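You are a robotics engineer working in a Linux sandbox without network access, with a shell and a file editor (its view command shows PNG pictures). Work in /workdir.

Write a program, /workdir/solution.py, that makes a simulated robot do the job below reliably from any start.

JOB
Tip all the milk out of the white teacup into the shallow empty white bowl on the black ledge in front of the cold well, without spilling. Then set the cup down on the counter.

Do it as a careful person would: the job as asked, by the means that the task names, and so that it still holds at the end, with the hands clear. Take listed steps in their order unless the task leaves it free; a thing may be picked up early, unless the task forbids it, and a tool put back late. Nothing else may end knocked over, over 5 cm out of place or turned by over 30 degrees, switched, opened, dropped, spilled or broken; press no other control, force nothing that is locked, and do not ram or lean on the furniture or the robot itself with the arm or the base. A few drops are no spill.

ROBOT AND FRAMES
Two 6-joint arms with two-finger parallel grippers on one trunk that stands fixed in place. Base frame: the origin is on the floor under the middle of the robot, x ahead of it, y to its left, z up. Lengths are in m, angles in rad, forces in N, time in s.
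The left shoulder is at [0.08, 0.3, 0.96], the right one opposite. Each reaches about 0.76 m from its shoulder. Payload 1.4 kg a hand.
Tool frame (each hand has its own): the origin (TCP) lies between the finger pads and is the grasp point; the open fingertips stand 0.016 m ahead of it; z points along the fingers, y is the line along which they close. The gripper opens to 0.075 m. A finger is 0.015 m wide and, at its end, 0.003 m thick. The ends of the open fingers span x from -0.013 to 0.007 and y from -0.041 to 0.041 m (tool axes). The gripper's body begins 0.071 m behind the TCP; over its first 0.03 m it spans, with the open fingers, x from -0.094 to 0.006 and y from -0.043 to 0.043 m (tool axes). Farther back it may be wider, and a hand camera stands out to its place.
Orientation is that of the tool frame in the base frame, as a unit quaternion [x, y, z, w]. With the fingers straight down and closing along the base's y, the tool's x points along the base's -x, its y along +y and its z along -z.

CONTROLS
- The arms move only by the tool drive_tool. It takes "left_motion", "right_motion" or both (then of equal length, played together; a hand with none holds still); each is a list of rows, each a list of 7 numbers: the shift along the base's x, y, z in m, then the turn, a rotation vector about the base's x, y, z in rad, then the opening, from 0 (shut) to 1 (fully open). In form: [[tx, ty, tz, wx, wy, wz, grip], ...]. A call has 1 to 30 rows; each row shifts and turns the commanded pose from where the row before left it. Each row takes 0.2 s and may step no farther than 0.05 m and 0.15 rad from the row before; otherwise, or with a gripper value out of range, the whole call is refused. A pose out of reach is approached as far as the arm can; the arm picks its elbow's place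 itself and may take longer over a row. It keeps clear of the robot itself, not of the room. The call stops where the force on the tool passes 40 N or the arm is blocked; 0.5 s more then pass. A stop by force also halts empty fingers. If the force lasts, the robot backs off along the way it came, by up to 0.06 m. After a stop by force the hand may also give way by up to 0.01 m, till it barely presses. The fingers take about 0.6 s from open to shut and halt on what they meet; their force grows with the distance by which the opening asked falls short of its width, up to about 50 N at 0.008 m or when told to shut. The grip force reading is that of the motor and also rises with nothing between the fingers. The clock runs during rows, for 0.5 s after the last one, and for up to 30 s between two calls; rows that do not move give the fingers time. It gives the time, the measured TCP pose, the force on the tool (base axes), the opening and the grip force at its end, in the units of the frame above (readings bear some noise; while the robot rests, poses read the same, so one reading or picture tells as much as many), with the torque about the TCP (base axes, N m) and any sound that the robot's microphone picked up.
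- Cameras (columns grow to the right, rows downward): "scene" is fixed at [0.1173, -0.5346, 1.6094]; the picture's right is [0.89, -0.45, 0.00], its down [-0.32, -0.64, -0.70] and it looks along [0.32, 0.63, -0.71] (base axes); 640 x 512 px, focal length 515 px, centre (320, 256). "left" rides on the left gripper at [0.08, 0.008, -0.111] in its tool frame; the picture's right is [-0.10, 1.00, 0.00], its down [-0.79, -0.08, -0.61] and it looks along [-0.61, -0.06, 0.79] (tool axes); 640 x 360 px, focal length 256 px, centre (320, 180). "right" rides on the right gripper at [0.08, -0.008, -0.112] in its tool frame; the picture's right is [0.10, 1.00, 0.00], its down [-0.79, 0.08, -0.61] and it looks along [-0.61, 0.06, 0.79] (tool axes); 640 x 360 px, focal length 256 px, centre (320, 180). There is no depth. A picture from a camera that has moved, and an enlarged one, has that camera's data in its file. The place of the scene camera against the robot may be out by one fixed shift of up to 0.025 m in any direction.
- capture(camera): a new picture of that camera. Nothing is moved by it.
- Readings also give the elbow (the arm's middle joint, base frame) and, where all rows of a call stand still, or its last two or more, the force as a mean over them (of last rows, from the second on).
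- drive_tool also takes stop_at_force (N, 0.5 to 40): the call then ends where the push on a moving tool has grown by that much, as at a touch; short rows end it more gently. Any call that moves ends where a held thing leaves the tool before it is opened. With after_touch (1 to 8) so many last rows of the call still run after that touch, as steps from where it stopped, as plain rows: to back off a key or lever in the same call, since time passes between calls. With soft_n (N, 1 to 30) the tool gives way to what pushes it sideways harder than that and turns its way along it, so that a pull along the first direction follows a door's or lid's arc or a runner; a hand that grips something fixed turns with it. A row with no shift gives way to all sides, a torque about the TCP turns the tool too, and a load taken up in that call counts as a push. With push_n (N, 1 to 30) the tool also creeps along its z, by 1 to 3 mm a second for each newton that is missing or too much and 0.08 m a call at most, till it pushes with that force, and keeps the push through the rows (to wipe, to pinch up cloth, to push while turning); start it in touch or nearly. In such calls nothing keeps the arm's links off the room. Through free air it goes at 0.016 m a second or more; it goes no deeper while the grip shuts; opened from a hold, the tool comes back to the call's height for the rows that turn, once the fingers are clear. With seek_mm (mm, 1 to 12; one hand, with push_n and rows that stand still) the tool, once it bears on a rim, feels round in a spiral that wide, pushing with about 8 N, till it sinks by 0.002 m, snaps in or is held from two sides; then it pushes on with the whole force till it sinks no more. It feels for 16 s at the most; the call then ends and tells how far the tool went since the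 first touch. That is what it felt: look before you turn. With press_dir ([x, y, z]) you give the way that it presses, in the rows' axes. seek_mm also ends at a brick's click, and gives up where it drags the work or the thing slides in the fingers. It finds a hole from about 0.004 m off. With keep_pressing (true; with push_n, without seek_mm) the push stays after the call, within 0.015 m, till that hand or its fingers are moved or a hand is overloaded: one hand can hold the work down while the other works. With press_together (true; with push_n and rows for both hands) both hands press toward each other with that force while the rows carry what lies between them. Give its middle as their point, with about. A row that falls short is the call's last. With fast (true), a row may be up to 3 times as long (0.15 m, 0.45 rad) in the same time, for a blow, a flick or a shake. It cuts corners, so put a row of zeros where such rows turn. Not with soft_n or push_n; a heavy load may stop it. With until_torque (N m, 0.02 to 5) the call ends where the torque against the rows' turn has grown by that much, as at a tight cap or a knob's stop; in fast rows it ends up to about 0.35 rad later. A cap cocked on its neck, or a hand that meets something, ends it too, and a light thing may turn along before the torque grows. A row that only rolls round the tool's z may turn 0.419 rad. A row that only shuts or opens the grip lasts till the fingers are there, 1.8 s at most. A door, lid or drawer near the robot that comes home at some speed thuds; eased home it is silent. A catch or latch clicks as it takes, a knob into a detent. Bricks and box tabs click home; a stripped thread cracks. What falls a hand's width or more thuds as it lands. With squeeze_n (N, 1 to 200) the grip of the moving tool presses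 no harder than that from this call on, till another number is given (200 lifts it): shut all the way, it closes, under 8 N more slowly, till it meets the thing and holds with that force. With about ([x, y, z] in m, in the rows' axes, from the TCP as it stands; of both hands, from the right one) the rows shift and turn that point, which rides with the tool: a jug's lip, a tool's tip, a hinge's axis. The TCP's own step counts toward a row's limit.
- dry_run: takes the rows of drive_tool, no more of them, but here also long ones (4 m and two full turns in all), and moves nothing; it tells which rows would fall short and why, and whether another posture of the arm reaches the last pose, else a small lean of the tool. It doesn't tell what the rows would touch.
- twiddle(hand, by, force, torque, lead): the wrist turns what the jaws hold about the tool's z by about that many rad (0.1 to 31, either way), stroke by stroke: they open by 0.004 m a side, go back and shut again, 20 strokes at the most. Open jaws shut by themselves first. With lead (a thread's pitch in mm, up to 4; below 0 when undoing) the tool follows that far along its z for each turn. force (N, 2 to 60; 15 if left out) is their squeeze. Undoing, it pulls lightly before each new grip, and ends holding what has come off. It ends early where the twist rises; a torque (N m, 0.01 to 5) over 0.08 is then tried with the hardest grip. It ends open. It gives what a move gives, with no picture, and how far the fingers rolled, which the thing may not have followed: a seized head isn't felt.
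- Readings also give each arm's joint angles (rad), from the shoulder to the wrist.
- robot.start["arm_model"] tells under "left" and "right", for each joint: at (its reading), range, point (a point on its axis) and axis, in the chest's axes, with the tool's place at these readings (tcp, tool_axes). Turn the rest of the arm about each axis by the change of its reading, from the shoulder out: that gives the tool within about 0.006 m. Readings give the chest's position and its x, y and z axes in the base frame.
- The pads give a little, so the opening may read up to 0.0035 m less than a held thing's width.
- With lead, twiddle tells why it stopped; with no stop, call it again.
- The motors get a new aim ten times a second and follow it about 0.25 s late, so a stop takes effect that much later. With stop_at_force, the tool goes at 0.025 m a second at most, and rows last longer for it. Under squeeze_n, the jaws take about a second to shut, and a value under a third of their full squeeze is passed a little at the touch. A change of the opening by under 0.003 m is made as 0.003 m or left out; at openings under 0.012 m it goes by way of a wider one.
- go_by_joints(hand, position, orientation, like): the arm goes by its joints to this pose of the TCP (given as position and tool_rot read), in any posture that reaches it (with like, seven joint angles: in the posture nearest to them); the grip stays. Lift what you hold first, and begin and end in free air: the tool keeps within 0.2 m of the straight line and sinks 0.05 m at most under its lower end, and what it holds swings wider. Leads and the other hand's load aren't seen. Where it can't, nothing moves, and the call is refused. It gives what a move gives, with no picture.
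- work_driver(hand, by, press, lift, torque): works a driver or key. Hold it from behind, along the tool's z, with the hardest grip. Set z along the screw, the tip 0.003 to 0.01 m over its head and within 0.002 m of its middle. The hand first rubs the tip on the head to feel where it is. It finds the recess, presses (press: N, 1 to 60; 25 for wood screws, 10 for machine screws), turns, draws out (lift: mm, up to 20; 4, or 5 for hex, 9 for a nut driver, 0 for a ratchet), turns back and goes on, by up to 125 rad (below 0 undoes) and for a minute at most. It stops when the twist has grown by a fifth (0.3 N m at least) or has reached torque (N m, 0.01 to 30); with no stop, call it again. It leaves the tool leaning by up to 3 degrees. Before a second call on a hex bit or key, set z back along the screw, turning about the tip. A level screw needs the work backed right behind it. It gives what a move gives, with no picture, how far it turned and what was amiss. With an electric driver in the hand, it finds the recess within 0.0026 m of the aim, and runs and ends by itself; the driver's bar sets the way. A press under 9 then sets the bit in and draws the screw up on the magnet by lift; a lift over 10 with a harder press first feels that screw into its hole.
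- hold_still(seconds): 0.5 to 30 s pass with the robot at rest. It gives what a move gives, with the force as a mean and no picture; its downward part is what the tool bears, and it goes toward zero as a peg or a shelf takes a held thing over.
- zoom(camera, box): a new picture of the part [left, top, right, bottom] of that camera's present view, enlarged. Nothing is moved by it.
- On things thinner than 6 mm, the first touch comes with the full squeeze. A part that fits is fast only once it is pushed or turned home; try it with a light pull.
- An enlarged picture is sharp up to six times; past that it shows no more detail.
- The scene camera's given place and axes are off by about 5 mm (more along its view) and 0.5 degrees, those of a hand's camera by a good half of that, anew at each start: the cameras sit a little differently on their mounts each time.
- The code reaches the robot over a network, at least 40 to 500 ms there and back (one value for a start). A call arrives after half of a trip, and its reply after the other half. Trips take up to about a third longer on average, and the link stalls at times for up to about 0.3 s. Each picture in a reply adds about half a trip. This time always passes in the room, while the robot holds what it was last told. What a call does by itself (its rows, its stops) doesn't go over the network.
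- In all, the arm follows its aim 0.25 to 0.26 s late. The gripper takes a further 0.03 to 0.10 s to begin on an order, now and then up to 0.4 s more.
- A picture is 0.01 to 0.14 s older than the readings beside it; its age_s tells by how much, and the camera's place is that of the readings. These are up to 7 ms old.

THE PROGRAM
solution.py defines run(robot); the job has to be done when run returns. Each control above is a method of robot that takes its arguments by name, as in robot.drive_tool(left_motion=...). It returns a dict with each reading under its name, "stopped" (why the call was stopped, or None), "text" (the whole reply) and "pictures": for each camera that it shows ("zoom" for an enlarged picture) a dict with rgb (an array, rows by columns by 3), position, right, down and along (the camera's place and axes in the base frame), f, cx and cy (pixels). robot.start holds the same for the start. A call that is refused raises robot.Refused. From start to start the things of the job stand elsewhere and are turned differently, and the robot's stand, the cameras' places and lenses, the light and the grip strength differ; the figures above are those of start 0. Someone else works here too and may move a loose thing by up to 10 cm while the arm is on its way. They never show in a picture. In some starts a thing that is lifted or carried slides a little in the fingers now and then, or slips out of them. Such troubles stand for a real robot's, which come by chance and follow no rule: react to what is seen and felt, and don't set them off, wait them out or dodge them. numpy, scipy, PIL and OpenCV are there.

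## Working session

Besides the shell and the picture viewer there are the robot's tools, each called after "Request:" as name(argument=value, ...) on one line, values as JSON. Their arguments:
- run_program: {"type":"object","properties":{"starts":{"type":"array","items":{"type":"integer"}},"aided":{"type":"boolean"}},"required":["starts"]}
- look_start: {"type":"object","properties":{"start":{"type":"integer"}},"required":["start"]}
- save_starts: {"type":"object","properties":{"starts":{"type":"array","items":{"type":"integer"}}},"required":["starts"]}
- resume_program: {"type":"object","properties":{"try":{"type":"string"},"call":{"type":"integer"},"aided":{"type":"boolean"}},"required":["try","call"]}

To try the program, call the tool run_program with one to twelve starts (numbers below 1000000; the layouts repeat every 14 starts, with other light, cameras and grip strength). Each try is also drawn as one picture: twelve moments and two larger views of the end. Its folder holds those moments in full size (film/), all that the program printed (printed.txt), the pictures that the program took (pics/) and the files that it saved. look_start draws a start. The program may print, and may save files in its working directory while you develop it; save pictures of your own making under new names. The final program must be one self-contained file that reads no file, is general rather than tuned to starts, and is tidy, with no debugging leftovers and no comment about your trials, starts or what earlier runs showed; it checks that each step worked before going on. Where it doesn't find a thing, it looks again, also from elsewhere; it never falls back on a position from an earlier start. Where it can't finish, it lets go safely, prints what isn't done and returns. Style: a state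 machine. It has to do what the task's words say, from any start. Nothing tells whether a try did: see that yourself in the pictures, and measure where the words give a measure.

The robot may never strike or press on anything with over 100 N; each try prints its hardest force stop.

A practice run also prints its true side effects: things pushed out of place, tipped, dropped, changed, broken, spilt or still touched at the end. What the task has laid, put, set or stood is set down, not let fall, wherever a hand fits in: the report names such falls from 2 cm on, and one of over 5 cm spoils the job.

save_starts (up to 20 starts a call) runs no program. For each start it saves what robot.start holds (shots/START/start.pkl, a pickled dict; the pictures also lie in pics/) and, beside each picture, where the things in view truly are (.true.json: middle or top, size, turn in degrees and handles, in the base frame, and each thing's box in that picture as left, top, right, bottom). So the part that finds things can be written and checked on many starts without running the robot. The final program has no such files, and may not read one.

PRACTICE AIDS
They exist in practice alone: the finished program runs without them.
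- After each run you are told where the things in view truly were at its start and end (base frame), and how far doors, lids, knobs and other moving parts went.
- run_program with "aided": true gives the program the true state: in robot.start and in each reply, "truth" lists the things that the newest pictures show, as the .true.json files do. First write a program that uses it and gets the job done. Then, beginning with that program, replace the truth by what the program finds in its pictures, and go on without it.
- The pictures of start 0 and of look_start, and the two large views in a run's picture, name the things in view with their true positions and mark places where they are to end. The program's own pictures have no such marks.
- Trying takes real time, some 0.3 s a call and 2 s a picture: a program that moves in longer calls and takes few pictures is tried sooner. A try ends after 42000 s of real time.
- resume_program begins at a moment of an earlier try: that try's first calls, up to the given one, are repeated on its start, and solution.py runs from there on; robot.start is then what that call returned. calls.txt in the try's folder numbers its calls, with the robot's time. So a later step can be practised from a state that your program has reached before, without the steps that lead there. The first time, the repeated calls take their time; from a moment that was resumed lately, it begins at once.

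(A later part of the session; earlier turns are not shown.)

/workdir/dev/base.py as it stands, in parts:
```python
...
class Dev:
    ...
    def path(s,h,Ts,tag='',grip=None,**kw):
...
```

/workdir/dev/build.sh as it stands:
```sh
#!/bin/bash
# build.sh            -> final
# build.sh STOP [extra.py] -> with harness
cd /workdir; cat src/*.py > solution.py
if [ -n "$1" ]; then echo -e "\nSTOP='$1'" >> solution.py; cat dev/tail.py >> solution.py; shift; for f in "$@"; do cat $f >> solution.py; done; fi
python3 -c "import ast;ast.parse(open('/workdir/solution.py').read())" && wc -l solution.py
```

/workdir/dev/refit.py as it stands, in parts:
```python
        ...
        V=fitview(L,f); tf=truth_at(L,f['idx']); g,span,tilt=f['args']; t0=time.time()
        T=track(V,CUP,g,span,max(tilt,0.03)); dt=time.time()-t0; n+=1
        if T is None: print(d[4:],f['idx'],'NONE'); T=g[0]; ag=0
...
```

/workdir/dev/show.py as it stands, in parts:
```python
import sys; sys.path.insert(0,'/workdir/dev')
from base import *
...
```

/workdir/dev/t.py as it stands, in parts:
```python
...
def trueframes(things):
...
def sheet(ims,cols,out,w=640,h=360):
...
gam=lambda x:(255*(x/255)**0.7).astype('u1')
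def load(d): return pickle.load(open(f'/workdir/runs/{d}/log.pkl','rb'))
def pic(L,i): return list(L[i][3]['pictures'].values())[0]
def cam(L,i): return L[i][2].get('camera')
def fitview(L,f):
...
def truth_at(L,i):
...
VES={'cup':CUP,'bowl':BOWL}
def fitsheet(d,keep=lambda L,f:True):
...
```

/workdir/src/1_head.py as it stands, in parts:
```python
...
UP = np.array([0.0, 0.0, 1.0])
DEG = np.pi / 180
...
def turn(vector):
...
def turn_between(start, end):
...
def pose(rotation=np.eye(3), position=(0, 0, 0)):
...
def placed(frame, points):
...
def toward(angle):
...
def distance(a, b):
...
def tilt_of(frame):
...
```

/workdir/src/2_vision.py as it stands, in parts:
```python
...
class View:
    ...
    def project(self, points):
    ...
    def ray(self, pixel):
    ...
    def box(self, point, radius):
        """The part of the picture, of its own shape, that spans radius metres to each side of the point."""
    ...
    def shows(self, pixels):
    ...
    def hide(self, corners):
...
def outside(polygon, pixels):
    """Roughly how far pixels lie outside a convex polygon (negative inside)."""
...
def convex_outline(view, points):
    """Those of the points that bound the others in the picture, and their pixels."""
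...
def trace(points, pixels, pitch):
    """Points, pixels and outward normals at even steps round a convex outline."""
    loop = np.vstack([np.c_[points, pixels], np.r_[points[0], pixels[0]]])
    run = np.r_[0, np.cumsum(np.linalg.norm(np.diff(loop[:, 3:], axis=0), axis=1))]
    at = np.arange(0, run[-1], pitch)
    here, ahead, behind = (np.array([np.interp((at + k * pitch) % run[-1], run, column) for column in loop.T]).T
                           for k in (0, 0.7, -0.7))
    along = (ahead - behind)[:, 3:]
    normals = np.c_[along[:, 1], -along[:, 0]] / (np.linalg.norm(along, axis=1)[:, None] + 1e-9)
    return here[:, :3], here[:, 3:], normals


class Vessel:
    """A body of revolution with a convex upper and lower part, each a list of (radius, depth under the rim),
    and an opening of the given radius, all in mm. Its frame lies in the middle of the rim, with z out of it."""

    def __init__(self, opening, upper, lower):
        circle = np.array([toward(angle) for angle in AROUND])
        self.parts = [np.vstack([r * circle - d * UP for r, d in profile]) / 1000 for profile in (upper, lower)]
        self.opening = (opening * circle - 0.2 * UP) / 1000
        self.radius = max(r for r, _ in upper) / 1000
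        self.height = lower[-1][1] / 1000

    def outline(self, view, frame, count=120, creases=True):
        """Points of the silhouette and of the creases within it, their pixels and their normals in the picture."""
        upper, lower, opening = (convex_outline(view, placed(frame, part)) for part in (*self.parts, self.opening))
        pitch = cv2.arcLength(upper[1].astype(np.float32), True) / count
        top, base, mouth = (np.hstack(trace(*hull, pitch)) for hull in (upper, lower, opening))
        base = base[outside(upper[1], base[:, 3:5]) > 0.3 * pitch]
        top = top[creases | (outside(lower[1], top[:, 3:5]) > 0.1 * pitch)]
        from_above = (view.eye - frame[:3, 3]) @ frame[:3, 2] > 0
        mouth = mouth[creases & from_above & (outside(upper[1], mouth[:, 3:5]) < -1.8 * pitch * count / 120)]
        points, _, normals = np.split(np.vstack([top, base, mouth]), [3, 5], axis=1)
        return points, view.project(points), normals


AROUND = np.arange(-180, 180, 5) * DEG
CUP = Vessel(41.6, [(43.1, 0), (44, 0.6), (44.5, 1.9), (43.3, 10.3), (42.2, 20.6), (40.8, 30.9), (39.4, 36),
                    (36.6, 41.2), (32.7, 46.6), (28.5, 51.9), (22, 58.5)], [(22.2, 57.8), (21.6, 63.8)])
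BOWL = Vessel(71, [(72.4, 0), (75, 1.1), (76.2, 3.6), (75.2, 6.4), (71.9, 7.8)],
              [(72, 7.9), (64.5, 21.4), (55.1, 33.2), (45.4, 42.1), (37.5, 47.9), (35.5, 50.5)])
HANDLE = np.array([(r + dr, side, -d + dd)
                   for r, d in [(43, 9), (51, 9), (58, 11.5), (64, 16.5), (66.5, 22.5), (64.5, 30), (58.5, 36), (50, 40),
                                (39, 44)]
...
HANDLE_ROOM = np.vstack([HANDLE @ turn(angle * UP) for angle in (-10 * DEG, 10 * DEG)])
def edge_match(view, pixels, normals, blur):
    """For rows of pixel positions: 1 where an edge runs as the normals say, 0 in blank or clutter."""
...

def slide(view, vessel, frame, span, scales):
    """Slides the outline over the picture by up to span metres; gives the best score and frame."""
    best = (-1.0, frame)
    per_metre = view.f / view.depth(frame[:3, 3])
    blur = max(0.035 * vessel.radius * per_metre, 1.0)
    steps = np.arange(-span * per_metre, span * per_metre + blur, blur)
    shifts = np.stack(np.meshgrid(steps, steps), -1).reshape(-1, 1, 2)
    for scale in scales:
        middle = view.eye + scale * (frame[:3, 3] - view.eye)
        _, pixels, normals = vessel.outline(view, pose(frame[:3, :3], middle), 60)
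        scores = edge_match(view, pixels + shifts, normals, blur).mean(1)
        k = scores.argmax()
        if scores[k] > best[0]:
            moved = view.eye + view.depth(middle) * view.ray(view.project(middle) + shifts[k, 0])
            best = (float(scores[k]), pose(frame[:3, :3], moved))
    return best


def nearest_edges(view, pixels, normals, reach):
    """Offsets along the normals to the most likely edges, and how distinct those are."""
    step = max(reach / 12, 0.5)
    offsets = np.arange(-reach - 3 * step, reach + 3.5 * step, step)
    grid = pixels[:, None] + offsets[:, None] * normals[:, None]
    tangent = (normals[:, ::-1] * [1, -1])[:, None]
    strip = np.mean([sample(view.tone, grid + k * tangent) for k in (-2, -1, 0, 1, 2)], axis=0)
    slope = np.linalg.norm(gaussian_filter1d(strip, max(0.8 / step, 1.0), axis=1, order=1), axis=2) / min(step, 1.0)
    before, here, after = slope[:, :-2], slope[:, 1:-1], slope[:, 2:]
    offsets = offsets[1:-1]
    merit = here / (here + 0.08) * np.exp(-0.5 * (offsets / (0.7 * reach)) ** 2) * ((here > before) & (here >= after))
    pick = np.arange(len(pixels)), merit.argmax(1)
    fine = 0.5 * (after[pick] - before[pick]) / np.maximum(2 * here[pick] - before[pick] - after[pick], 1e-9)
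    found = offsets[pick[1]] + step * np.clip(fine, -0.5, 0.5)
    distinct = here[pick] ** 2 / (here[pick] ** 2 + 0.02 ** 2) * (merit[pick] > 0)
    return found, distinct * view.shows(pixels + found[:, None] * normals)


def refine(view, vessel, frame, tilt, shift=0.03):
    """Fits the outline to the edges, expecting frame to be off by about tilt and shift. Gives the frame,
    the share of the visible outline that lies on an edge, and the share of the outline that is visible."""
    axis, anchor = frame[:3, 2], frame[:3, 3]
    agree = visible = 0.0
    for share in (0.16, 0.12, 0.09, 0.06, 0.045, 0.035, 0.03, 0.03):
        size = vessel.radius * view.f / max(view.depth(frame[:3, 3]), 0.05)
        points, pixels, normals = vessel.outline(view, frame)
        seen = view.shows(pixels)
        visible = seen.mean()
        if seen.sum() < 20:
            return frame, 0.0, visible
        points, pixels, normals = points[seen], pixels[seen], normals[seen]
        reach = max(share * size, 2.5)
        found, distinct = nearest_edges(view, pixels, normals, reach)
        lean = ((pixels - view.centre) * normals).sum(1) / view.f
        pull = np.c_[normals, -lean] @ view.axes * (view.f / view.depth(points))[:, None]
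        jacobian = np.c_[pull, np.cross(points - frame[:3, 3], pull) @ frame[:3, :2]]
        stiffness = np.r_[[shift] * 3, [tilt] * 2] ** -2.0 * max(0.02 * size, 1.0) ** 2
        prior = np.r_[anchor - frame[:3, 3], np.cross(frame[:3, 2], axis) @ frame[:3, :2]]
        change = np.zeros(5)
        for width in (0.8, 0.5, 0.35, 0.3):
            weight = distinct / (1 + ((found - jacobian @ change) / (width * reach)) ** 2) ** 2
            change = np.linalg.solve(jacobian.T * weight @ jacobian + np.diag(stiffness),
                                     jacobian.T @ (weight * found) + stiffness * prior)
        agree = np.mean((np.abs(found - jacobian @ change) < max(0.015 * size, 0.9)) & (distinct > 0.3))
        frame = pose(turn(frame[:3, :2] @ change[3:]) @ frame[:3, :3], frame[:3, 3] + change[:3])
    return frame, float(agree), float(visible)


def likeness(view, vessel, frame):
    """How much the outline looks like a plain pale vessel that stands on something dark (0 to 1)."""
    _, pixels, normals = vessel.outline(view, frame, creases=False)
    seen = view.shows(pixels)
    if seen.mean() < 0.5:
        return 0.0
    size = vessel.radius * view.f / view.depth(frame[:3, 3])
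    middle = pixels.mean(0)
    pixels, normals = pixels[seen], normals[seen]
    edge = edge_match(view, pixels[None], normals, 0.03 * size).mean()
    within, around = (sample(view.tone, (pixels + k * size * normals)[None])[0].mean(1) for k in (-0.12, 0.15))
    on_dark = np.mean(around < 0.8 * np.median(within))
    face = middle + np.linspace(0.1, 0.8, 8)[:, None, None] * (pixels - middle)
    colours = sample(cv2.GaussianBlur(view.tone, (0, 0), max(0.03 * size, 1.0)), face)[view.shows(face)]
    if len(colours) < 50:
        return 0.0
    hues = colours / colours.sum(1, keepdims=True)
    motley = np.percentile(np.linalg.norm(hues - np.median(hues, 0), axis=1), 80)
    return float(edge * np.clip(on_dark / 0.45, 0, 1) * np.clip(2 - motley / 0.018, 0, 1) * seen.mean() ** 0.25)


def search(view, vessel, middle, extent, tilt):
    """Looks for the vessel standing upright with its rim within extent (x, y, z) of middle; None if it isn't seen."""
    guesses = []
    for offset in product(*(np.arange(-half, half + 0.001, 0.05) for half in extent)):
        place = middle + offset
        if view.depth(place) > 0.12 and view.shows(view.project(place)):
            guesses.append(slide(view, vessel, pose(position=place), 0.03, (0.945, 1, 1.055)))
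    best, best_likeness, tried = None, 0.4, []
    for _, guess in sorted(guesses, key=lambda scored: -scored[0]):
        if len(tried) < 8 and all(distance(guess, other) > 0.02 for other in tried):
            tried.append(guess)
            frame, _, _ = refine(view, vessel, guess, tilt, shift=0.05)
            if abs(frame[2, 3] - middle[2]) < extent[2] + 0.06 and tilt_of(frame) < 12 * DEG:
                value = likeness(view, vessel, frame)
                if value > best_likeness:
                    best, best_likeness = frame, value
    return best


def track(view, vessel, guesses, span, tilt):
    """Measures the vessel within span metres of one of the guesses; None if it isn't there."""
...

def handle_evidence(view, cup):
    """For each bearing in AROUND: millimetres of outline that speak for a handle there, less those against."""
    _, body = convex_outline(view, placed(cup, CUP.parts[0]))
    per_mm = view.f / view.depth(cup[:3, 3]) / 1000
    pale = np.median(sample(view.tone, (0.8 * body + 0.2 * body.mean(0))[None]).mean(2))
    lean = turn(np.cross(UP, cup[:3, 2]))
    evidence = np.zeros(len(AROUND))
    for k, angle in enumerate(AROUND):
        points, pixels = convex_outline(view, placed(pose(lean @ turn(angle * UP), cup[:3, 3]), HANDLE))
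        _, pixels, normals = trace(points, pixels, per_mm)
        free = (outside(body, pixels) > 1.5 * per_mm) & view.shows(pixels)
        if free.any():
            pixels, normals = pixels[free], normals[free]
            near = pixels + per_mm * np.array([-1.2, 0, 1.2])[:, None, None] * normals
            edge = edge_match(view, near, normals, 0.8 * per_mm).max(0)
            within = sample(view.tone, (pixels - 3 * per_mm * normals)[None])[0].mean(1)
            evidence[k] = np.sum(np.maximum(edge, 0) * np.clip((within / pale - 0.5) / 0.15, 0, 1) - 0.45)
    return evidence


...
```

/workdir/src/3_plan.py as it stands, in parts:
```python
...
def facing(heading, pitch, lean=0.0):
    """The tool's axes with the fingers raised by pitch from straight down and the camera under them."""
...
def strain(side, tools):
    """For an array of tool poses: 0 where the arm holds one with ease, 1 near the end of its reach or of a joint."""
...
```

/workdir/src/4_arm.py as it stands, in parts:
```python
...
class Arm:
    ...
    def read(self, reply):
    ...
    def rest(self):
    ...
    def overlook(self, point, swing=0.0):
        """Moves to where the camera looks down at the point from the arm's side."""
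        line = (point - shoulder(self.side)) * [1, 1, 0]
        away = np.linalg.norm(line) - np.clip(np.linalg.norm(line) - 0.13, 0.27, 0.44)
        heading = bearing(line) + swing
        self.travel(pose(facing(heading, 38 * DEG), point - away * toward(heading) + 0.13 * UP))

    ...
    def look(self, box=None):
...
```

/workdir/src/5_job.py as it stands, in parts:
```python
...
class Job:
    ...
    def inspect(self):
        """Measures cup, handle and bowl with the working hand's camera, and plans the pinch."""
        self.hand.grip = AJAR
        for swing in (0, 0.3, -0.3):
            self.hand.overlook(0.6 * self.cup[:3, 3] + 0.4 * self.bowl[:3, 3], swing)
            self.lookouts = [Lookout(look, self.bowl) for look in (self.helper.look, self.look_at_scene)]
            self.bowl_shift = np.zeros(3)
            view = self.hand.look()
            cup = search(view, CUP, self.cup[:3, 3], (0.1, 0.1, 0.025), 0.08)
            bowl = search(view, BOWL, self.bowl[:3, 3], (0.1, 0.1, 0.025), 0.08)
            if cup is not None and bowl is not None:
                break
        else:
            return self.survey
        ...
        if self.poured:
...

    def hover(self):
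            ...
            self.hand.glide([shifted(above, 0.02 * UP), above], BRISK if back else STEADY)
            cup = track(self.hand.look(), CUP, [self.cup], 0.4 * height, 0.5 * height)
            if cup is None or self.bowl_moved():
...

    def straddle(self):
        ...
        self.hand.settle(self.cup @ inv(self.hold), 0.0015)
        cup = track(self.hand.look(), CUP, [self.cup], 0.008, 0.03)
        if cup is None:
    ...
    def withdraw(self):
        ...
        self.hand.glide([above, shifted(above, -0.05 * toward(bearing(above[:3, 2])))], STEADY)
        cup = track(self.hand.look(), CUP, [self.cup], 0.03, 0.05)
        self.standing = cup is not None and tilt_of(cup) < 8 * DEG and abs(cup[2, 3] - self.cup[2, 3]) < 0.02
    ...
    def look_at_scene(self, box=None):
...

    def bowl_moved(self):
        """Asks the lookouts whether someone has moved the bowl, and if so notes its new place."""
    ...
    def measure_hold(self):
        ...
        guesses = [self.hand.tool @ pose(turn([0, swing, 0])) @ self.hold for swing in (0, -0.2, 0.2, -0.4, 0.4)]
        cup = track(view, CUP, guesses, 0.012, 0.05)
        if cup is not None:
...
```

View /tmp/s.png

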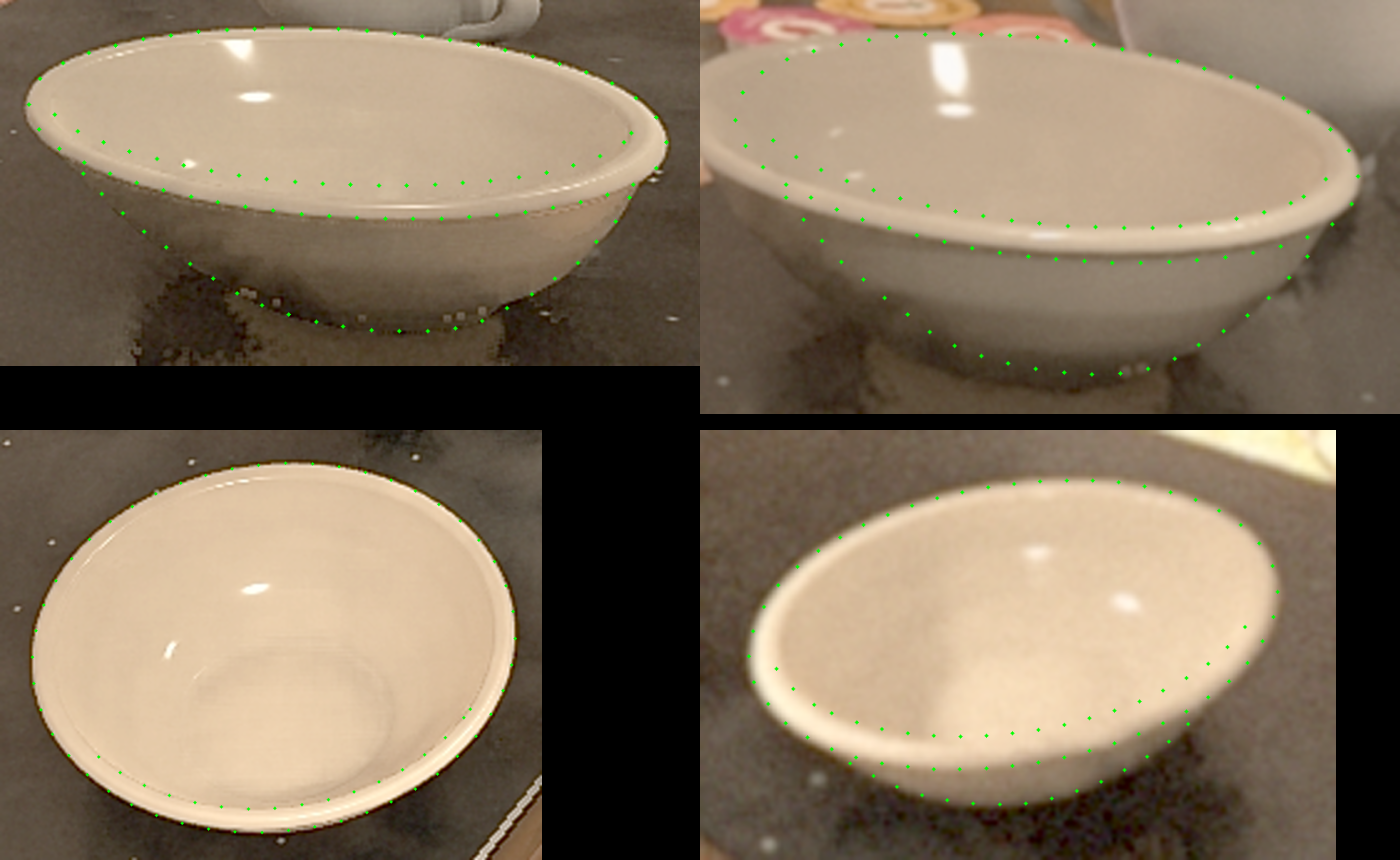

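```bash
cd /workdir && cat > /tmp/a.py <<'E'
import sys; sys.path.insert(0,'/workdir/dev')
from t import *
class Ves2(Vessel):
    def outline(self,view,frame,count=120,creases=True):
        upper, lower = (convex_outline(view, placed(frame, part)) for part in self.parts)
        pitch = cv2.arcLength(upper[1].astype(np.float32), True) / count
        top, base = (np.hstack(trace(*hull, pitch)) for hull in (upper, lower))
        base = base[outside(upper[1], base[:, 3:5]) > 0.3 * pitch]
        points, _, normals = np.split(np.vstack([top, base]), [3, 5], axis=1)
        return points, view.project(points), normals
def mk(p):
    t,R=p[0]/2,76.2
    return Ves2(71,[(R-t,0),(R-0.29*t,0.29*t),(R,t),(R-0.29*t,1.71*t),(R-t,2*t)],[(p[1],2*t),(p[2],14),(p[3],23),(p[4],33),(p[5],42),(p[6],50.5)])
data=[]
p=np.array([5.4,72.6,68.8,63.3,55.3,45.5,35.5])
for d in sorted(glob.glob('runs/009*')):
    L,F,S=load(d[5:])
    for f in F:
        if f['ves']=='bowl' and f['state']=='inspect' and f['res'] is not None and cam(L,f['idx'])!='scene':
            V=fitview(L,f); T=track(V,mk(p),[f['res']],0.04,0.08)
            if T is not None: data.append((V,T))
def sc(p):
    B=mk(p); o=[]
    for V,T in data:
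        T2,ag,_=refine(V,B,T,0.08); _,px,n=B.outline(V,T2); o.append((edge_match(V,px[None],n,1.0).mean(),ag))
    return np.mean(o,0)
np.set_printoptions(precision=3)
best=sc(p); print(len(data),best)
for step in(0.8,0.4):
    for k in range(7):
        for sg in(1,-1):
            while True:
                q=p.copy(); q[k]+=sg*step; s=sc(q)
                if s[0]>best[0]: p,best=q,s
                else: break
    print(p,best)
E
python3 /tmp/a.py
```

```text
22 [0.753 0.927]
[ 7.8 73.4 68.8 63.3 55.3 44.7 34.7] [0.762 0.944]
[ 7.  73.  69.2 62.5 55.3 44.7 34.3] [0.763 0.945]
```

```bash
cd /workdir && python3 - <<'E'
p='/workdir/src/2_vision.py'; s=open(p).read()
a=s.index("class Vessel"); b=s.index("HANDLE = ")
s=s[:a]+'''class Vessel:
    """A body of revolution with a convex upper and lower part, each a list of (radius, depth under the rim) in mm,
    and the radius of its mouth if that shows as an edge. Its frame lies in the middle of the rim, z pointing out."""

    def __init__(self, upper, lower, mouth=None):
        circle = np.array([toward(angle) for angle in AROUND])
        self.parts = [np.vstack([r * circle - d * UP for r, d in profile]) / 1000 for profile in (upper, lower)]
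        self.mouth = None if mouth is None else (mouth * circle - 0.2 * UP) / 1000
        self.radius = max(r for r, _ in upper) / 1000
        self.height = lower[-1][1] / 1000

    def outline(self, view, frame, count=120, creases=True):
        """Points of the silhouette and of the creases within it, their pixels and their normals in the picture."""
        upper, lower = (convex_outline(view, placed(frame, part)) for part in self.parts)
        length = cv2.arcLength(upper[1].astype(np.float32), True)
        top, base = trace(*upper, length / count), trace(*lower, length / count)
        pieces = [top[creases | (outside(lower[1], top[:, 3:5]) > 0.001 * length)],
                  base[outside(upper[1], base[:, 3:5]) > 0.0025 * length]]
        if creases and self.mouth is not None and (view.eye - frame[:3, 3]) @ frame[:3, 2] > 0:
            mouth = trace(*convex_outline(view, placed(frame, self.mouth)), length / count)
            pieces.append(mouth[outside(upper[1], mouth[:, 3:5]) < -0.015 * length])
        points, _, normals = np.split(np.vstack(pieces), [3, 5], axis=1)
        return points, view.project(points), normals


AROUND = np.arange(-180, 180, 5) * DEG
CUP = Vessel([(43.1, 0), (44, 0.6), (44.5, 1.9), (43.3, 10.3), (42.2, 20.6), (40.8, 30.9), (39.4, 36), (36.6, 41.2),
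              (32.7, 46.6), (28.5, 51.9), (22, 58.5)], [(22.2, 57.8), (21.6, 63.8)], mouth=41.6)
BOWL = Vessel([(72.9, 0), (75.2, 1), (76.2, 3.3), (75.2, 5.6), (72.9, 6.6)],
              [(73, 6.6), (69, 14), (62.8, 23), (55.3, 33), (44.9, 42), (34.6, 50.5)])
'''+s[b:]
s=s.replace('''    """Points, pixels and outward normals at even steps round a convex outline."""''','''    """Rows of point, pixel and outward normal at even steps round a convex outline."""''')
s=s.replace("    return here[:, :3], here[:, 3:], normals\n","    return np.c_[here, normals]\n")
s=s.replace("_, pixels, normals = trace(points, pixels, per_mm)","_, pixels, normals = np.split(trace(points, pixels, per_mm), [3, 5], axis=1)")
a=s.index("def search("); b=s.index("def handle_evidence")
s=s[:a]+'''def track(view, vessel, guesses, span, tilt, blind=None):
    """Measures the vessel within span metres of one of the guesses; None if it isn't there.
    The block blind, given in the vessel's frame, is left out of the picture."""
    scales = 1 + span / view.depth(guesses[0][:3, 3]) * np.linspace(-1, 1, 7)
    starts = best_first(slide(view, vessel, guess, span, scale) for guess, scale in product(guesses, scales))
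    if blind is not None:
        view.hide(placed(starts[0], blind))
    fits = [refine(view, vessel, start, tilt) for start in [guesses[0], *starts[:5]]]
    frame, agree, visible = max(fits, key=lambda fit: fit[1] * fit[2])
    return frame if agree > 0.58 and visible > 0.2 else None


def search(view, vessel, middle, extent, tilt):
    """Looks for the vessel standing upright with its rim within extent (x, y, z) of middle; None if it isn't seen."""
    places = middle + np.array([*product(*(np.arange(-half, half + 0.001, 0.05) for half in extent))])
    places = places[(view.depth(places) > 0.12) & view.shows(view.project(places))]
    guesses = best_first(slide(view, vessel, pose(position=place), 0.03, scale)
                         for place, scale in product(places, (0.945, 1, 1.055)))
    best, best_likeness, tried = None, 0.5, []
    for guess in guesses:
        depth, pixel = view.depth(guess[:3, 3]), view.project(guess[:3, 3])
        if len(tried) < 5 and all(np.linalg.norm(pixel - other) > 0.015 * view.f / depth for other in tried):
            tried.append(pixel)
            frame = track(view, vessel, [guess], 0.07 * depth, tilt)
            if frame is not None and abs(frame[2, 3] - middle[2]) < extent[2] + 0.06 and tilt_of(frame) < 12 * DEG:
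                value = likeness(view, vessel, frame)
                if value > best_likeness:
                    best, best_likeness = frame, value
    return best


'''+s[b:]
a=s.index("def slide("); b=s.index("def nearest_edges")
s=s[:a]+'''def slide(view, vessel, frame, span, scale):
    """Slides the outline, at scale times its distance, over the picture by up to span metres.
    Gives the best score and frame."""
    middle = view.eye + scale * (frame[:3, 3] - view.eye)
    per_metre = view.f / view.depth(frame[:3, 3])
    blur = max(0.035 * vessel.radius * per_metre, 1.0)
    steps = np.arange(-span * per_metre, span * per_metre + blur, blur)
    shifts = np.stack(np.meshgrid(steps, steps), -1).reshape(-1, 1, 2)
    _, pixels, normals = vessel.outline(view, pose(frame[:3, :3], middle), 60)
    scores = edge_match(view, pixels + shifts, normals, blur).mean(1)
    moved = view.eye + view.depth(middle) * view.ray(view.project(middle) + shifts[scores.argmax(), 0])
    return scores.max(), pose(frame[:3, :3], moved)


def best_first(scored_frames):
    return [frame for _, frame in sorted(scored_frames, key=lambda scored: -scored[0])]


'''+s[b:]
s=s.replace("def refine(view, vessel, frame, tilt, shift=0.03):\n    \"\"\"Fits the outline to the edges, expecting frame to be off by about tilt and shift.","def refine(view, vessel, frame, tilt):\n    \"\"\"Fits the outline to the edges, expecting the frame's axis to be off by about tilt.").replace("np.r_[[shift] * 3,","np.r_[[0.03] * 3,")
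open(p,'w').write(s)
p='/workdir/src/4_arm.py'; s=open(p).read()
s=s.replace("np.clip(np.linalg.norm(line) - 0.13, 0.27, 0.44)","np.clip(np.linalg.norm(line) - 0.17, 0.27, 0.43)").replace("facing(heading, 38 * DEG), point - away * toward(heading) + 0.13 * UP","facing(heading, 34 * DEG), point - away * toward(heading) + 0.125 * UP")
open(p,'w').write(s)
p='/workdir/src/5_job.py'; s=open(p).read()
s=s.replace('''            cup = search(view, CUP, self.cup[:3, 3], (0.1, 0.1, 0.025), 0.08)
            bowl = search(view, BOWL, self.bowl[:3, 3], (0.1, 0.1, 0.025), 0.08)
            if cup is not None and bowl is not None:
''','''            cup = search(view, CUP, self.cup[:3, 3], (0.1, 0.1, 0.025), 0.08)
            bowl = search(view, BOWL, self.bowl[:3, 3], (0.1, 0.1, 0.025), 0.08)
            if cup is not None and bowl is not None and distance(cup, bowl) > 0.11:
''')
s=s.replace("track(self.hand.look(), CUP, [self.cup], 0.4 * height, 0.5 * height)","self.sight_cup(0.4 * height)").replace("track(self.hand.look(), CUP, [self.cup], 0.008, 0.03)","self.sight_cup(0.008)").replace("track(self.hand.look(), CUP, [self.cup], 0.03, 0.05)","self.sight_cup(0.03)")
s=s.replace("cup = track(view, CUP, guesses, 0.012, 0.05)","cup = track(view, CUP, guesses, 0.01, 0.05, HANDLE_ROOM)")
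s=s.replace('''    def bowl_moved(self):''','''    def sight_cup(self, span):
        return track(self.hand.look(), CUP, [self.cup], span, 0.04, HANDLE_ROOM)

    def bowl_moved(self):''')
open(p,'w').write(s)
E
cat > dev/research.py <<'E'
from t import *
for d in sys.argv[1:]:
    d=os.path.basename(d); L,F,S=load(d); o=[]
    for f in F:
        if f['kind']!='search': continue
        V=fitview(L,f); tf=truth_at(L,f['idx']); t0=time.time(); T=search(V,VES[f['ves']],*f['args'])
        o.append(cam(L,f['idx'])[0]+f['ves'][0]+(' -' if T is None else ' %dmm l%.2f a%.2f'%(distance(T,tf[f['ves']])*1e3,likeness(V,VES[f['ves']],T),refine(V,VES[f['ves']],T,0.01)[1])))
    print(d[9:],' | '.join(o[:8]),'%.1fs'%(time.time()-t0))
E
python3 dev/research.py runs/009*; python3 dev/t_scene.py 0
```

```text
22 sc 13mm l0.71 a0.82 | sb 13mm l0.98 a1.00 | lb - | sb 13mm l0.98 a1.00 | rc 20mm l0.75 a0.87 | rb 22mm l0.81 a0.98 0.7s
23 sc 9mm l0.91 a0.97 | sb 10mm l0.81 a0.97 | lb 7mm l0.69 a0.93 | sb 9mm l0.81 a1.00 | rc 12mm l0.79 a0.86 | rb 9mm l0.94 a0.98 0.6s
24 sc 14mm l0.83 a0.86 | sb 14mm l0.94 a1.00 | lb 59mm l0.59 a0.92 | sb 13mm l0.94 a1.00 | rc 5mm l0.81 a0.90 | rb 8mm l0.60 a0.91 0.6s
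25 sc 23mm l0.91 a0.90 | sb 20mm l0.99 a1.00 | lb 10mm l0.71 a0.92 | sb 19mm l0.99 a1.00 | rc 15mm l0.78 a0.82 | rb 12mm l0.95 a0.97 0.6s
26 sc 15mm l0.71 a0.90 | sb 14mm l0.76 a0.88 | lb 23mm l0.65 a0.92 | sb 13mm l0.83 a0.99 | rc 6mm l0.83 a0.88 | rb 5mm l0.92 a0.97 0.6s
27 sc 24mm l0.92 a0.99 | sb 24mm l0.98 a1.00 | lb 56mm l0.63 a0.95 | sb - | rc 16mm l0.82 a0.91 | rb 18mm l0.80 a0.96 0.6s
28 sc 50mm l0.72 a0.86 | sb 19mm l0.98 a1.00 | lb 29mm l0.66 a0.95 | sb 18mm l0.99 a1.00 | rc 4mm l0.86 a0.91 | rb 3mm l0.95 a0.99 0.6s
29 sc 23mm l0.86 a0.76 | sb 18mm l0.95 a0.99 | lb 64mm l0.72 a0.92 | sb 23mm l0.66 a0.85 | rc 7mm l0.89 a0.89 | rb 7mm l0.95 a0.99 0.6s
30 sc 19mm l0.79 a0.81 | sb 18mm l0.98 a1.00 | lb 15mm l0.56 a0.91 | sb 18mm l0.98 a1.00 | rc 7mm l0.59 a0.78 | rb 8mm l0.89 a0.99 0.6s
31 sc 34mm l0.80 a0.82 | sb 22mm l0.97 a1.00 | lb 16mm l0.55 a0.88 | sb - | rc - | rb 19mm l0.92 a0.98 | lb 15mm l0.56 a0.90 | sb 58mm l0.62 a0.72 0.6s
0 0.89 21 h 1 12 | 0.96 20 t 2.7 || 1 0.91 26 h 0 20 | 0.89 25 t 2.5
2 0.86 27 h 1 28 | 0.97 25 t 2.9 || 3 0.8 27 h 2 22 | 0.96 28 t 2.7
4 0.82 15 h 11 2 | 0.92 15 t 2.5 || 5 0.83 20 h 4 33 | 0.95 21 t 3.0
6 0.89 7 h 3 10 | 0.98 6 t 2.5 || 7 0.89 28 h 3 25 | 0.98 30 t 2.5
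8 0.81 4 h 2 3 | 0.85 2 t 2.9 || 9 0.81 19 h 1 2 | 0.78 19 t 2.4
10 0.9 22 h 2 9 | 0.82 22 t 2.8 || 11 0.87 17 h 1 5 | 0.71 8 t 3.3
12 0.9 15 h 0 17 | 0.98 15 t 2.8 || 13 0.9 13 h 2 17 | 0.99 9 t 2.8
14 0.89 27 h 1 11 | 0.97 22 t 2.9 || 15 0.87 30 h 0 25 | 0.97 30 t 2.9
16 0.84 26 h 1 24 | 0.99 20 t 3.1 || 17 0.86 16 h 2 23 | 0.97 16 t 3.0
18 0.71 12 h 1 12 | 0.98 11 t 3.0 || 19 0.84 19 h 4 33 | 0.96 20 t 2.8
```

```bash
cd /workdir && python3 - <<'E'
p='/workdir/src/2_vision.py'; s=open(p).read()
s=s.replace('''def likeness(view''','''def support(view, vessel, frame):
    """How well the outline runs along strong edges; what is hidden counts as missing."""
    _, pixels, normals = vessel.outline(view, frame)
    return edge_match(view, pixels[None], normals, 0.02 * vessel.radius * view.f / view.depth(frame[:3, 3])).mean()


def likeness(view''')
s=s.replace("    edge = edge_match(view, pixels[None], normals, 0.03 * size).mean()\n","")
s=s.replace("    return float(edge * np.clip(on_dark / 0.45, 0, 1) * np.clip(2 - motley / 0.018, 0, 1) * seen.mean() ** 0.25)","    plain = np.clip(2 - motley / 0.018, 0, 1)\n    return support(view, vessel, frame) / seen.mean() ** 0.75 * min(on_dark / 0.4, 1) * plain")
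s=s.replace("key=lambda fit: fit[1] * fit[2])","key=lambda fit: fit[1] * fit[2] + 2 * support(view, vessel, fit[0]))")
s=s.replace("None, 0.5, []","None, 0.45, []")
open(p,'w').write(s)
E
python3 dev/research.py runs/009*;  sed -i 's/g,span,tilt=f\[.args.\]/g,span,tilt=f["args"][:3]/; s/max(tilt,0.03))/max(tilt,0.03),HANDLE_ROOM)/' dev/refit.py; python3 dev/refit.py 0.82 runs/008* runs/009*
```

```text
22 sc 13mm l0.69 a0.82 | sb 13mm l0.98 a1.00 | lb 9mm l0.60 a0.90 | sb 13mm l0.98 a1.00 | rc 20mm l0.68 a0.87 | rb 22mm l0.82 a0.98 0.7s
23 sc 9mm l0.83 a0.97 | sb 10mm l0.82 a0.97 | lb 7mm l0.75 a0.93 | sb 10mm l0.86 a1.00 | rc 12mm l0.72 a0.86 | rb 9mm l0.92 a0.98 0.7s
24 sc 19mm l0.79 a0.86 | sb 14mm l0.95 a1.00 | lb 59mm l0.62 a0.92 | sb 14mm l0.94 a1.00 | rc 5mm l0.74 a0.90 | rb 8mm l0.70 a0.91 0.6s
25 sc 23mm l0.76 a0.90 | sb 20mm l0.98 a1.00 | lb 9mm l0.77 a0.92 | sb 19mm l0.99 a1.00 | rc 15mm l0.68 a0.82 | rb 12mm l0.93 a0.97 0.6s
26 sc 15mm l0.71 a0.90 | sb 14mm l0.80 a0.88 | lb 23mm l0.74 a0.92 | sb 13mm l0.89 a0.99 | rc 6mm l0.76 a0.88 | rb 5mm l0.90 a0.97 0.6s
27 sc 23mm l0.89 a0.99 | sb 24mm l0.98 a1.00 | lb 10mm l0.69 a0.95 | sb - | rc 16mm l0.75 a0.91 | rb 18mm l0.82 a0.96 0.6s
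28 sc 23mm l0.85 a0.85 | sb 18mm l0.98 a1.00 | lb 29mm l0.77 a0.95 | sb 18mm l0.99 a1.00 | rc 4mm l0.79 a0.91 | rb 3mm l0.93 a0.99 0.7s
29 sc 24mm l0.77 a0.76 | sb 18mm l0.96 a0.99 | lb 31mm l0.76 a0.91 | sb 21mm l0.72 a0.83 | rc 7mm l0.78 a0.89 | rb 7mm l0.94 a0.99 0.6s
30 sc 19mm l0.73 a0.81 | sb 18mm l0.98 a1.00 | lb 15mm l0.67 a0.90 | sb 18mm l0.98 a1.00 | rc 7mm l0.54 a0.78 | rb 8mm l0.91 a0.99 0.7s
31 sc 34mm l0.71 a0.82 | sb 22mm l0.97 a1.00 | lb 16mm l0.65 a0.90 | sb - | rc - | rb 19mm l0.91 a0.98 | lb 15mm l0.65 a0.90 | sb 58mm l0.63 a0.72 0.6s
start20 20 strad [2. 3. 8.] [-1.4 -2.4] a0.80 v0.72 0.10s
start20 36 strad [ 3.  4. 10.] [ 0.3 -4. ] a0.76 v0.72 0.10s
start31 16 NONE
start31 16 hover [-131.  102.   42.] [0. 0.] a0.00 v0.72 0.11s
start31 18 NONE
start31 18 withd [-131.  102.   42.] [0. 0.] a0.00 v0.72 0.13s
start31 33 strad [ 10.  -3. -14.] [-0.4  0.2] a0.78 v0.73 0.09s
52 fits
```

```bash
cd /workdir && cat > dev/hook_end.py <<'E'
def HOOK(job,name):
    if name=='finish' and job.poured:
        h=job.hand; h.overlook(0.5*job.cup[:3,3]+0.5*job.bowl[:3,3]+[0.02,0,0.04]); v=h.look(); h.look(v.box(job.cup[:3,3]-0.02*UP,0.1)); h.look(v.box(job.bowl[:3,3]-0.03*UP,0.2))
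        h.rest(); v=job.look_at_scene(); job.look_at_scene(v.box(0.5*job.cup[:3,3]+0.5*job.bowl[:3,3]-0.03*UP,0.22))
E
dev/build.sh none dev/hook_end.py
```

```text
1016 solution.py
```

Request:
run_program(starts=[32,38], aided=true)

```text
start 32: the program ran to its end; ended at 93 s after 58 calls; force stops 0; side effects: none; picture: runs/010_start32/film.png
truly, at the start (base frame, m): teacup middle [0.511, -0.155, 0.938], turned 179.0 degrees; spare bowl middle [0.496, -0.004, 0.932], turned -110.0 degrees; fridge thermostat middle [0.387, -0.307, 0.797], turned to -25.0 degrees (shut -75.0, open 75.0); cooling switch middle [0.405, 0.297, 0.799], turned to 10.0 degrees (shut -10.0, open 10.0); fridge switch middle [0.395, -0.223, 0.799], turned to 10.0 degrees (shut -10.0, open 10.0); canopy light switch middle [0.406, 0.372, 0.799], turned to 10.0 degrees (shut -10.0, open 10.0)
truly, at the end (base frame, m): teacup middle [0.519, -0.155, 0.938], turned 176.0 degrees; spare bowl middle [0.496, -0.004, 0.932], turned -110.0 degrees; cooling switch middle [0.405, 0.297, 0.799], turned to 10.0 degrees (shut -10.0, open 10.0); fridge thermostat middle [0.387, -0.307, 0.797], turned to -25.0 degrees (shut -75.0, open 75.0); canopy light switch middle [0.406, 0.372, 0.799], turned to 10.0 degrees (shut -10.0, open 10.0); fridge switch middle [0.395, -0.223, 0.799], turned to 10.0 degrees (shut -10.0, open 10.0); cold well thermostat middle [0.396, 0.212, 0.797], turned to -25.0 degrees (shut -75.0, open 75.0); foil lid middle [0.725, -0.169, 0.834], its own corners [[0.697, -0.173, 0.836], [0.734, -0.198, 0.843], [0.754, -0.166, 0.832], [0.717, -0.143, 0.826]], 100% lying open
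truly, parts that move: fridge thermostat turns from -75 (shut) to 75 (open) degrees: -25 at the start, -25 to -25 on the way, -25 at the end; cooling switch turns from -10 (shut) to 10 (open) degrees: 10 at the start, 10 to 10 on the way, 10 at the end; fridge switch turns from -10 (shut) to 10 (open) degrees: 10 at the start, 10 to 10 on the way, 10 at the end; canopy light switch turns from -10 (shut) to 10 (open) degrees: 10 at the start, 10 to 10 on the way, 10 at the end; cold well thermostat turns from -75 (shut) to 75 (open) degrees: -25 at the start, -25 to -25 on the way, -25 at the end
Done: the milk is in the bowl, the cup is set down.
surv0 choo1 insp7 hove14 stra20 pinc24 lift27 carr29 aim31 tip33 drai35 righ38 brin39 set_43 rele46 with47 fini49

start 38: the program ran to its end; ended at 190 s after 133 calls; force stops 0; side effects: none; picture: runs/010_start38/film.png
truly, at the start (base frame, m): teacup middle [0.596, -0.066, 0.925], turned 78.0 degrees; spare bowl middle [0.636, 0.107, 0.919], turned 104.0 degrees; fridge thermostat middle [0.443, -0.256, 0.784], turned to -25.0 degrees (shut -75.0, open 75.0); cold well thermostat middle [0.427, 0.264, 0.784], turned to -25.0 degrees (shut -75.0, open 75.0); cooling switch middle [0.432, 0.349, 0.786], turned to 10.0 degrees (shut -10.0, open 10.0); fridge switch middle [0.448, -0.17, 0.786], turned to 10.0 degrees (shut -10.0, open 10.0); foil lid middle [0.775, -0.101, 0.821], its own corners [[0.746, -0.106, 0.823], [0.785, -0.129, 0.83], [0.803, -0.096, 0.819], [0.765, -0.075, 0.813]], 100% lying open
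truly, at the end (base frame, m): teacup middle [0.618, -0.056, 0.925], turned 66.0 degrees; spare bowl middle [0.636, 0.103, 0.919], turned 102.0 degrees
truly, parts that move: fridge thermostat turns from -75 (shut) to 75 (open) degrees: -25 at the start, -25 to -25 on the way, -25 at the end; cold well thermostat turns from -75 (shut) to 75 (open) degrees: -25 at the start, -25 to -25 on the way, -25 at the end; cooling switch turns from -10 (shut) to 10 (open) degrees: 10 at the start, 10 to 10 on the way, 10 at the end; fridge switch turns from -10 (shut) to 10 (open) degrees: 10 at the start, 10 to 10 on the way, 10 at the end; canopy light switch turns from -10 (shut) to 10 (open) degrees: 10 at the start, 10 to 10 on the way, 10 at the end
Setback in aim: the bowl is not seen under the cup.
Setback in aim: the bowl is not seen under the cup.
  ! 71 bring_back ['right hand out of reach, approached as far as the arm can: row 3 (row 3: the arm is stretched; short by 0.004 m and 0.07 rad)']
Setback in bring_back: the right arm fell short of its aim.
Done: the milk is in the bowl, the cup is set down.
surv0 choo1 insp7 hove14 stra20 pinc23 lift26 carr28 aim30 brin32 set_36 rele39 with40 insp42 hove49 stra55 pinc57 lift60 carr62 aim64 aim67 brin69 brin71 set_75 rele79 with80 insp82 hove89 stra95 pinc98 lift101 carr103 aim105 tip107 drai109 righ112 brin113 set_117 rele121 with122 fini124
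```

```bash
cd /workdir && cat > dev/pour.py <<'E'
from t import *
d=os.path.basename(sys.argv[1]); L,F,S=load(d); lo=int(sys.argv[2]) if len(sys.argv)>2 else [s[1] for s in S if s[0]=='pinch'][0]; hi=int(sys.argv[3]) if len(sys.argv)>3 else 999
h=S[-1][3]['hand']; side=1 if h=='left' else -1
rd=lambda r: pose(Rotation.from_quat(r[h+'_tool_rot']).as_matrix(),r[h+'_position'])
I=lambda v: np.rint(v).astype(int)
prev=None
for i,(st,n,kw,rep) in enumerate(L):
    if n=='drive_tool' and h+'_motion' in kw and lo<=i<=hi:
        rows=np.array(kw[h+'_motion']); C=prev.copy()
        for r in rows: C=pose(turn(r[3:6])@C[:3,:3],C[:3,3]+r[:3])
        T=rd(rep); tf=trueframes(rep.get('truth'))
        print(i,st[:5],rep['time_s'],'n',len(rows),'miss',I((T[:3,3]-C[:3,3])*1e3),I(turn_between(C,T)/DEG),'str %.1f'%strain(side,T),'op %.1f'%(rep[h+'_opening']*1e3),'F',I(np.array(rep[h+'_wrist_force'])),*(['cup',I(np.array(tf['centre'])*1e3),tf['tilt']] if 'cup' in tf else []),*(['bowl',I(tf['bowl'][:3,3]*1e3)] if 'bowl' in tf else []))
    if h+'_position' in rep: prev=rd(rep)
    for f in F:
        if f['idx']==i and lo<=i<=hi:
            T=f['res']; o=['   ',i,cam(L,i)[0],f['ves']]
            if T is None: o+=['NONE']
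            else:
                _,ag,vis=refine(fitview(L,f),VES[f['ves']],T,0.01); tf=truth_at(L,i)
                if f['ves']=='cup': H=inv(f['tool'])@T; o+=['hold',H[:3,3]*1e3,'axis',np.arcsin(H[:3,2])/DEG,'tilt %.0f'%(tilt_of(T)/DEG),'depth %.1f'%(inv(H)[2,3]*1e3)]
                else: o+=[I((T[:3,3]-(tf['bowl'][:3,3] if 'bowl' in tf else 0))*1e3),T[:2,2]/DEG]
                o+=['a%.2f v%.2f'%(ag,vis)]
            print(*o)
ims=fitsheet(d,lambda L,f:cam(L,f['idx'])==h and lo<=f['idx']<=hi)
ims+=[(gam(pic(L,i)['rgb'])[::(1 if cam(L,i)=='scene' else -1),::(1 if cam(L,i)=='scene' else -1)],'end') for i in range(len(L)) if L[i][0]=='finish' and L[i][1]=='zoom' and i<=hi]
sheet(ims[:12],3,'/tmp/s.png',560,315)
E
python3 dev/pour.py 010_start32
```

```text
    24 r cup hold [ 0.2 44.1  4.9] axis [-55.7   7.3 -33.3] tilt 1 depth -2.7 a0.68 v0.91
25 pinch 36.6 n 1 miss [0 0 0] [0 0 0] str 0.0 op 12.7 F [1 0 0] cup [ 511 -155  938] 0 bowl [496  -4 956]
26 pinch 38.1 n 3 miss [0 1 1] [0 0 0] str 0.0 op 5.4 F [0 0 2] cup [ 513 -155  938] 0 bowl [496  -4 956]
    27 r cup hold [-0.4 41.8  7.2] axis [-55.8   7.5 -33.1] tilt 1 depth -1.9 a0.71 v0.85
28 lift 41.0 n 8 miss [-10  -4 -31] [-1  5  0] str 0.0 op 5.4 F [ 0  0 -6] cup [ 500 -160  949] 5 bowl [496  -4 956]
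    29 r cup hold [ 0.2 41.   5.7] axis [-54.9   7.5 -34. ] tilt 4 depth -2.0 a0.78 v0.86
    30 l bowl [4 1 9] [-3.2 -1.1] a0.91 v1.00
31 carry 47.4 n 24 miss [ 7 -4  1] [3 3 0] str 0.0 op 4.6 F [ 4  0 -2] cup [496 -32 999] 11 bowl [496  -4 956]
    32 l bowl [4 2 9] [-3.2 -1.1] a0.84 v1.00
    33 r cup hold [ 0.4 42.  13.3] axis [-47.7   7.7 -41.3] tilt 12 depth 3.5 a0.76 v0.85
    33 r bowl [0 3 6] [-0.1  0.2] a0.89 v0.23
34 tip 55.1 n 29 miss [3 6 8] [-2  1  5] str 0.0 op 4.6 F [ 3  4 -1] cup [ 512  -25 1003] 74 bowl [496  -4 956]
    35 r cup hold [ 0.3 41.6 11. ] axis [-47.6   7.4 -41.5] tilt 74 depth 2.1 a0.73 v0.83
    35 r bowl [ -4  28 -11] [-0.3 -0.4] a0.63 v0.81
36 drain 58.8 n 12 miss [ 4 -1 15] [ 0 -2  1] str 0.9 op 4.3 F [0 0 0] cup [ 508    3 1019] 112 bowl [496  -4 956]
    38 r cup hold [ 0.2 41.4 11.4] axis [-48.3   6.5 -41. ] tilt 111 depth 2.9 a0.84 v0.84
39 right 66.8 n 20 miss [-5 -2  0] [-2  0 -2] str 0.2 op 4.3 F [-8 -2 -5] cup [479 -35 987] 2 bowl [496  -4 956]
    40 l bowl [4 2 9] [-3.1 -1.1] a0.81 v1.00
41 bring 71.6 n 18 miss [ 0  4 -9] [-1  1  1] str 0.0 op 4.1 F [4 2 0] cup [ 512 -150 1002] 1 bowl [496  -4 956]
    42 r cup hold [ 1.4 41.6 11.5] axis [-46.7   6.3 -42.6] tilt 0 depth 4.2 a0.88 v0.85
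    43 l bowl [4 1 9] [-3.1 -1.1] a0.91 v1.00
44 set_d 74.5 n 6 miss [-4 -1  4] [0 0 0] str 0.0 op 4.1 F [3 2 0] cup [ 511 -155  951] 1 bowl [496  -4 956]
45 set_d 76.0 n 4 miss [ 0 -1  6] [ 0 -1  0] str 0.0 op 4.1 F [0 0 2] cup [ 514 -156  943] 2 bowl [496  -4 956]
46 set_d 77.6 n 4 miss [ 3 -1  8] [ 0 -1  0] str 0.0 op 4.1 F [-3 -1  2] cup [ 518 -155  938] 2 bowl [496  -4 956]
47 relea 78.9 n 2 miss [1 1 2] [0 0 0] str 0.0 op 30.0 F [0 1 2] cup [ 519 -155  938] 0 bowl [496  -4 956]
48 withd 81.5 n 9 miss [ 4  1 -8] [0 1 0] str 0.0 op 30.0 F [6 1 3] cup [ 519 -155  938] 0 bowl [496  -4 956]
    49 r cup hold [ 8.  43.4 79.2] axis [-48.5   6.7 -40.7] tilt 0 depth 52.6 a0.85 v0.93
50 finis 84.1 n 7 miss [-1 -2  1] [ 1 -1 -1] str 0.2 op 30.0 F [-3 -2 -5] cup [ 519 -155  938] 0 bowl [496  -4 956]
54 finis 87.9 n 10 miss [0 2 2] [-1  1  0] str 0.0 op 30.0 F [2 2 1] cup [ 519 -155  938] 0 bowl [496  -4 956]
57 finis 90.0 n 3 miss [ 1 -1  0] [0 0 0] str 0.0 op 30.0 F [2 1 2] cup [ 519 -155  938] 0 bowl [496  -4 956]
```

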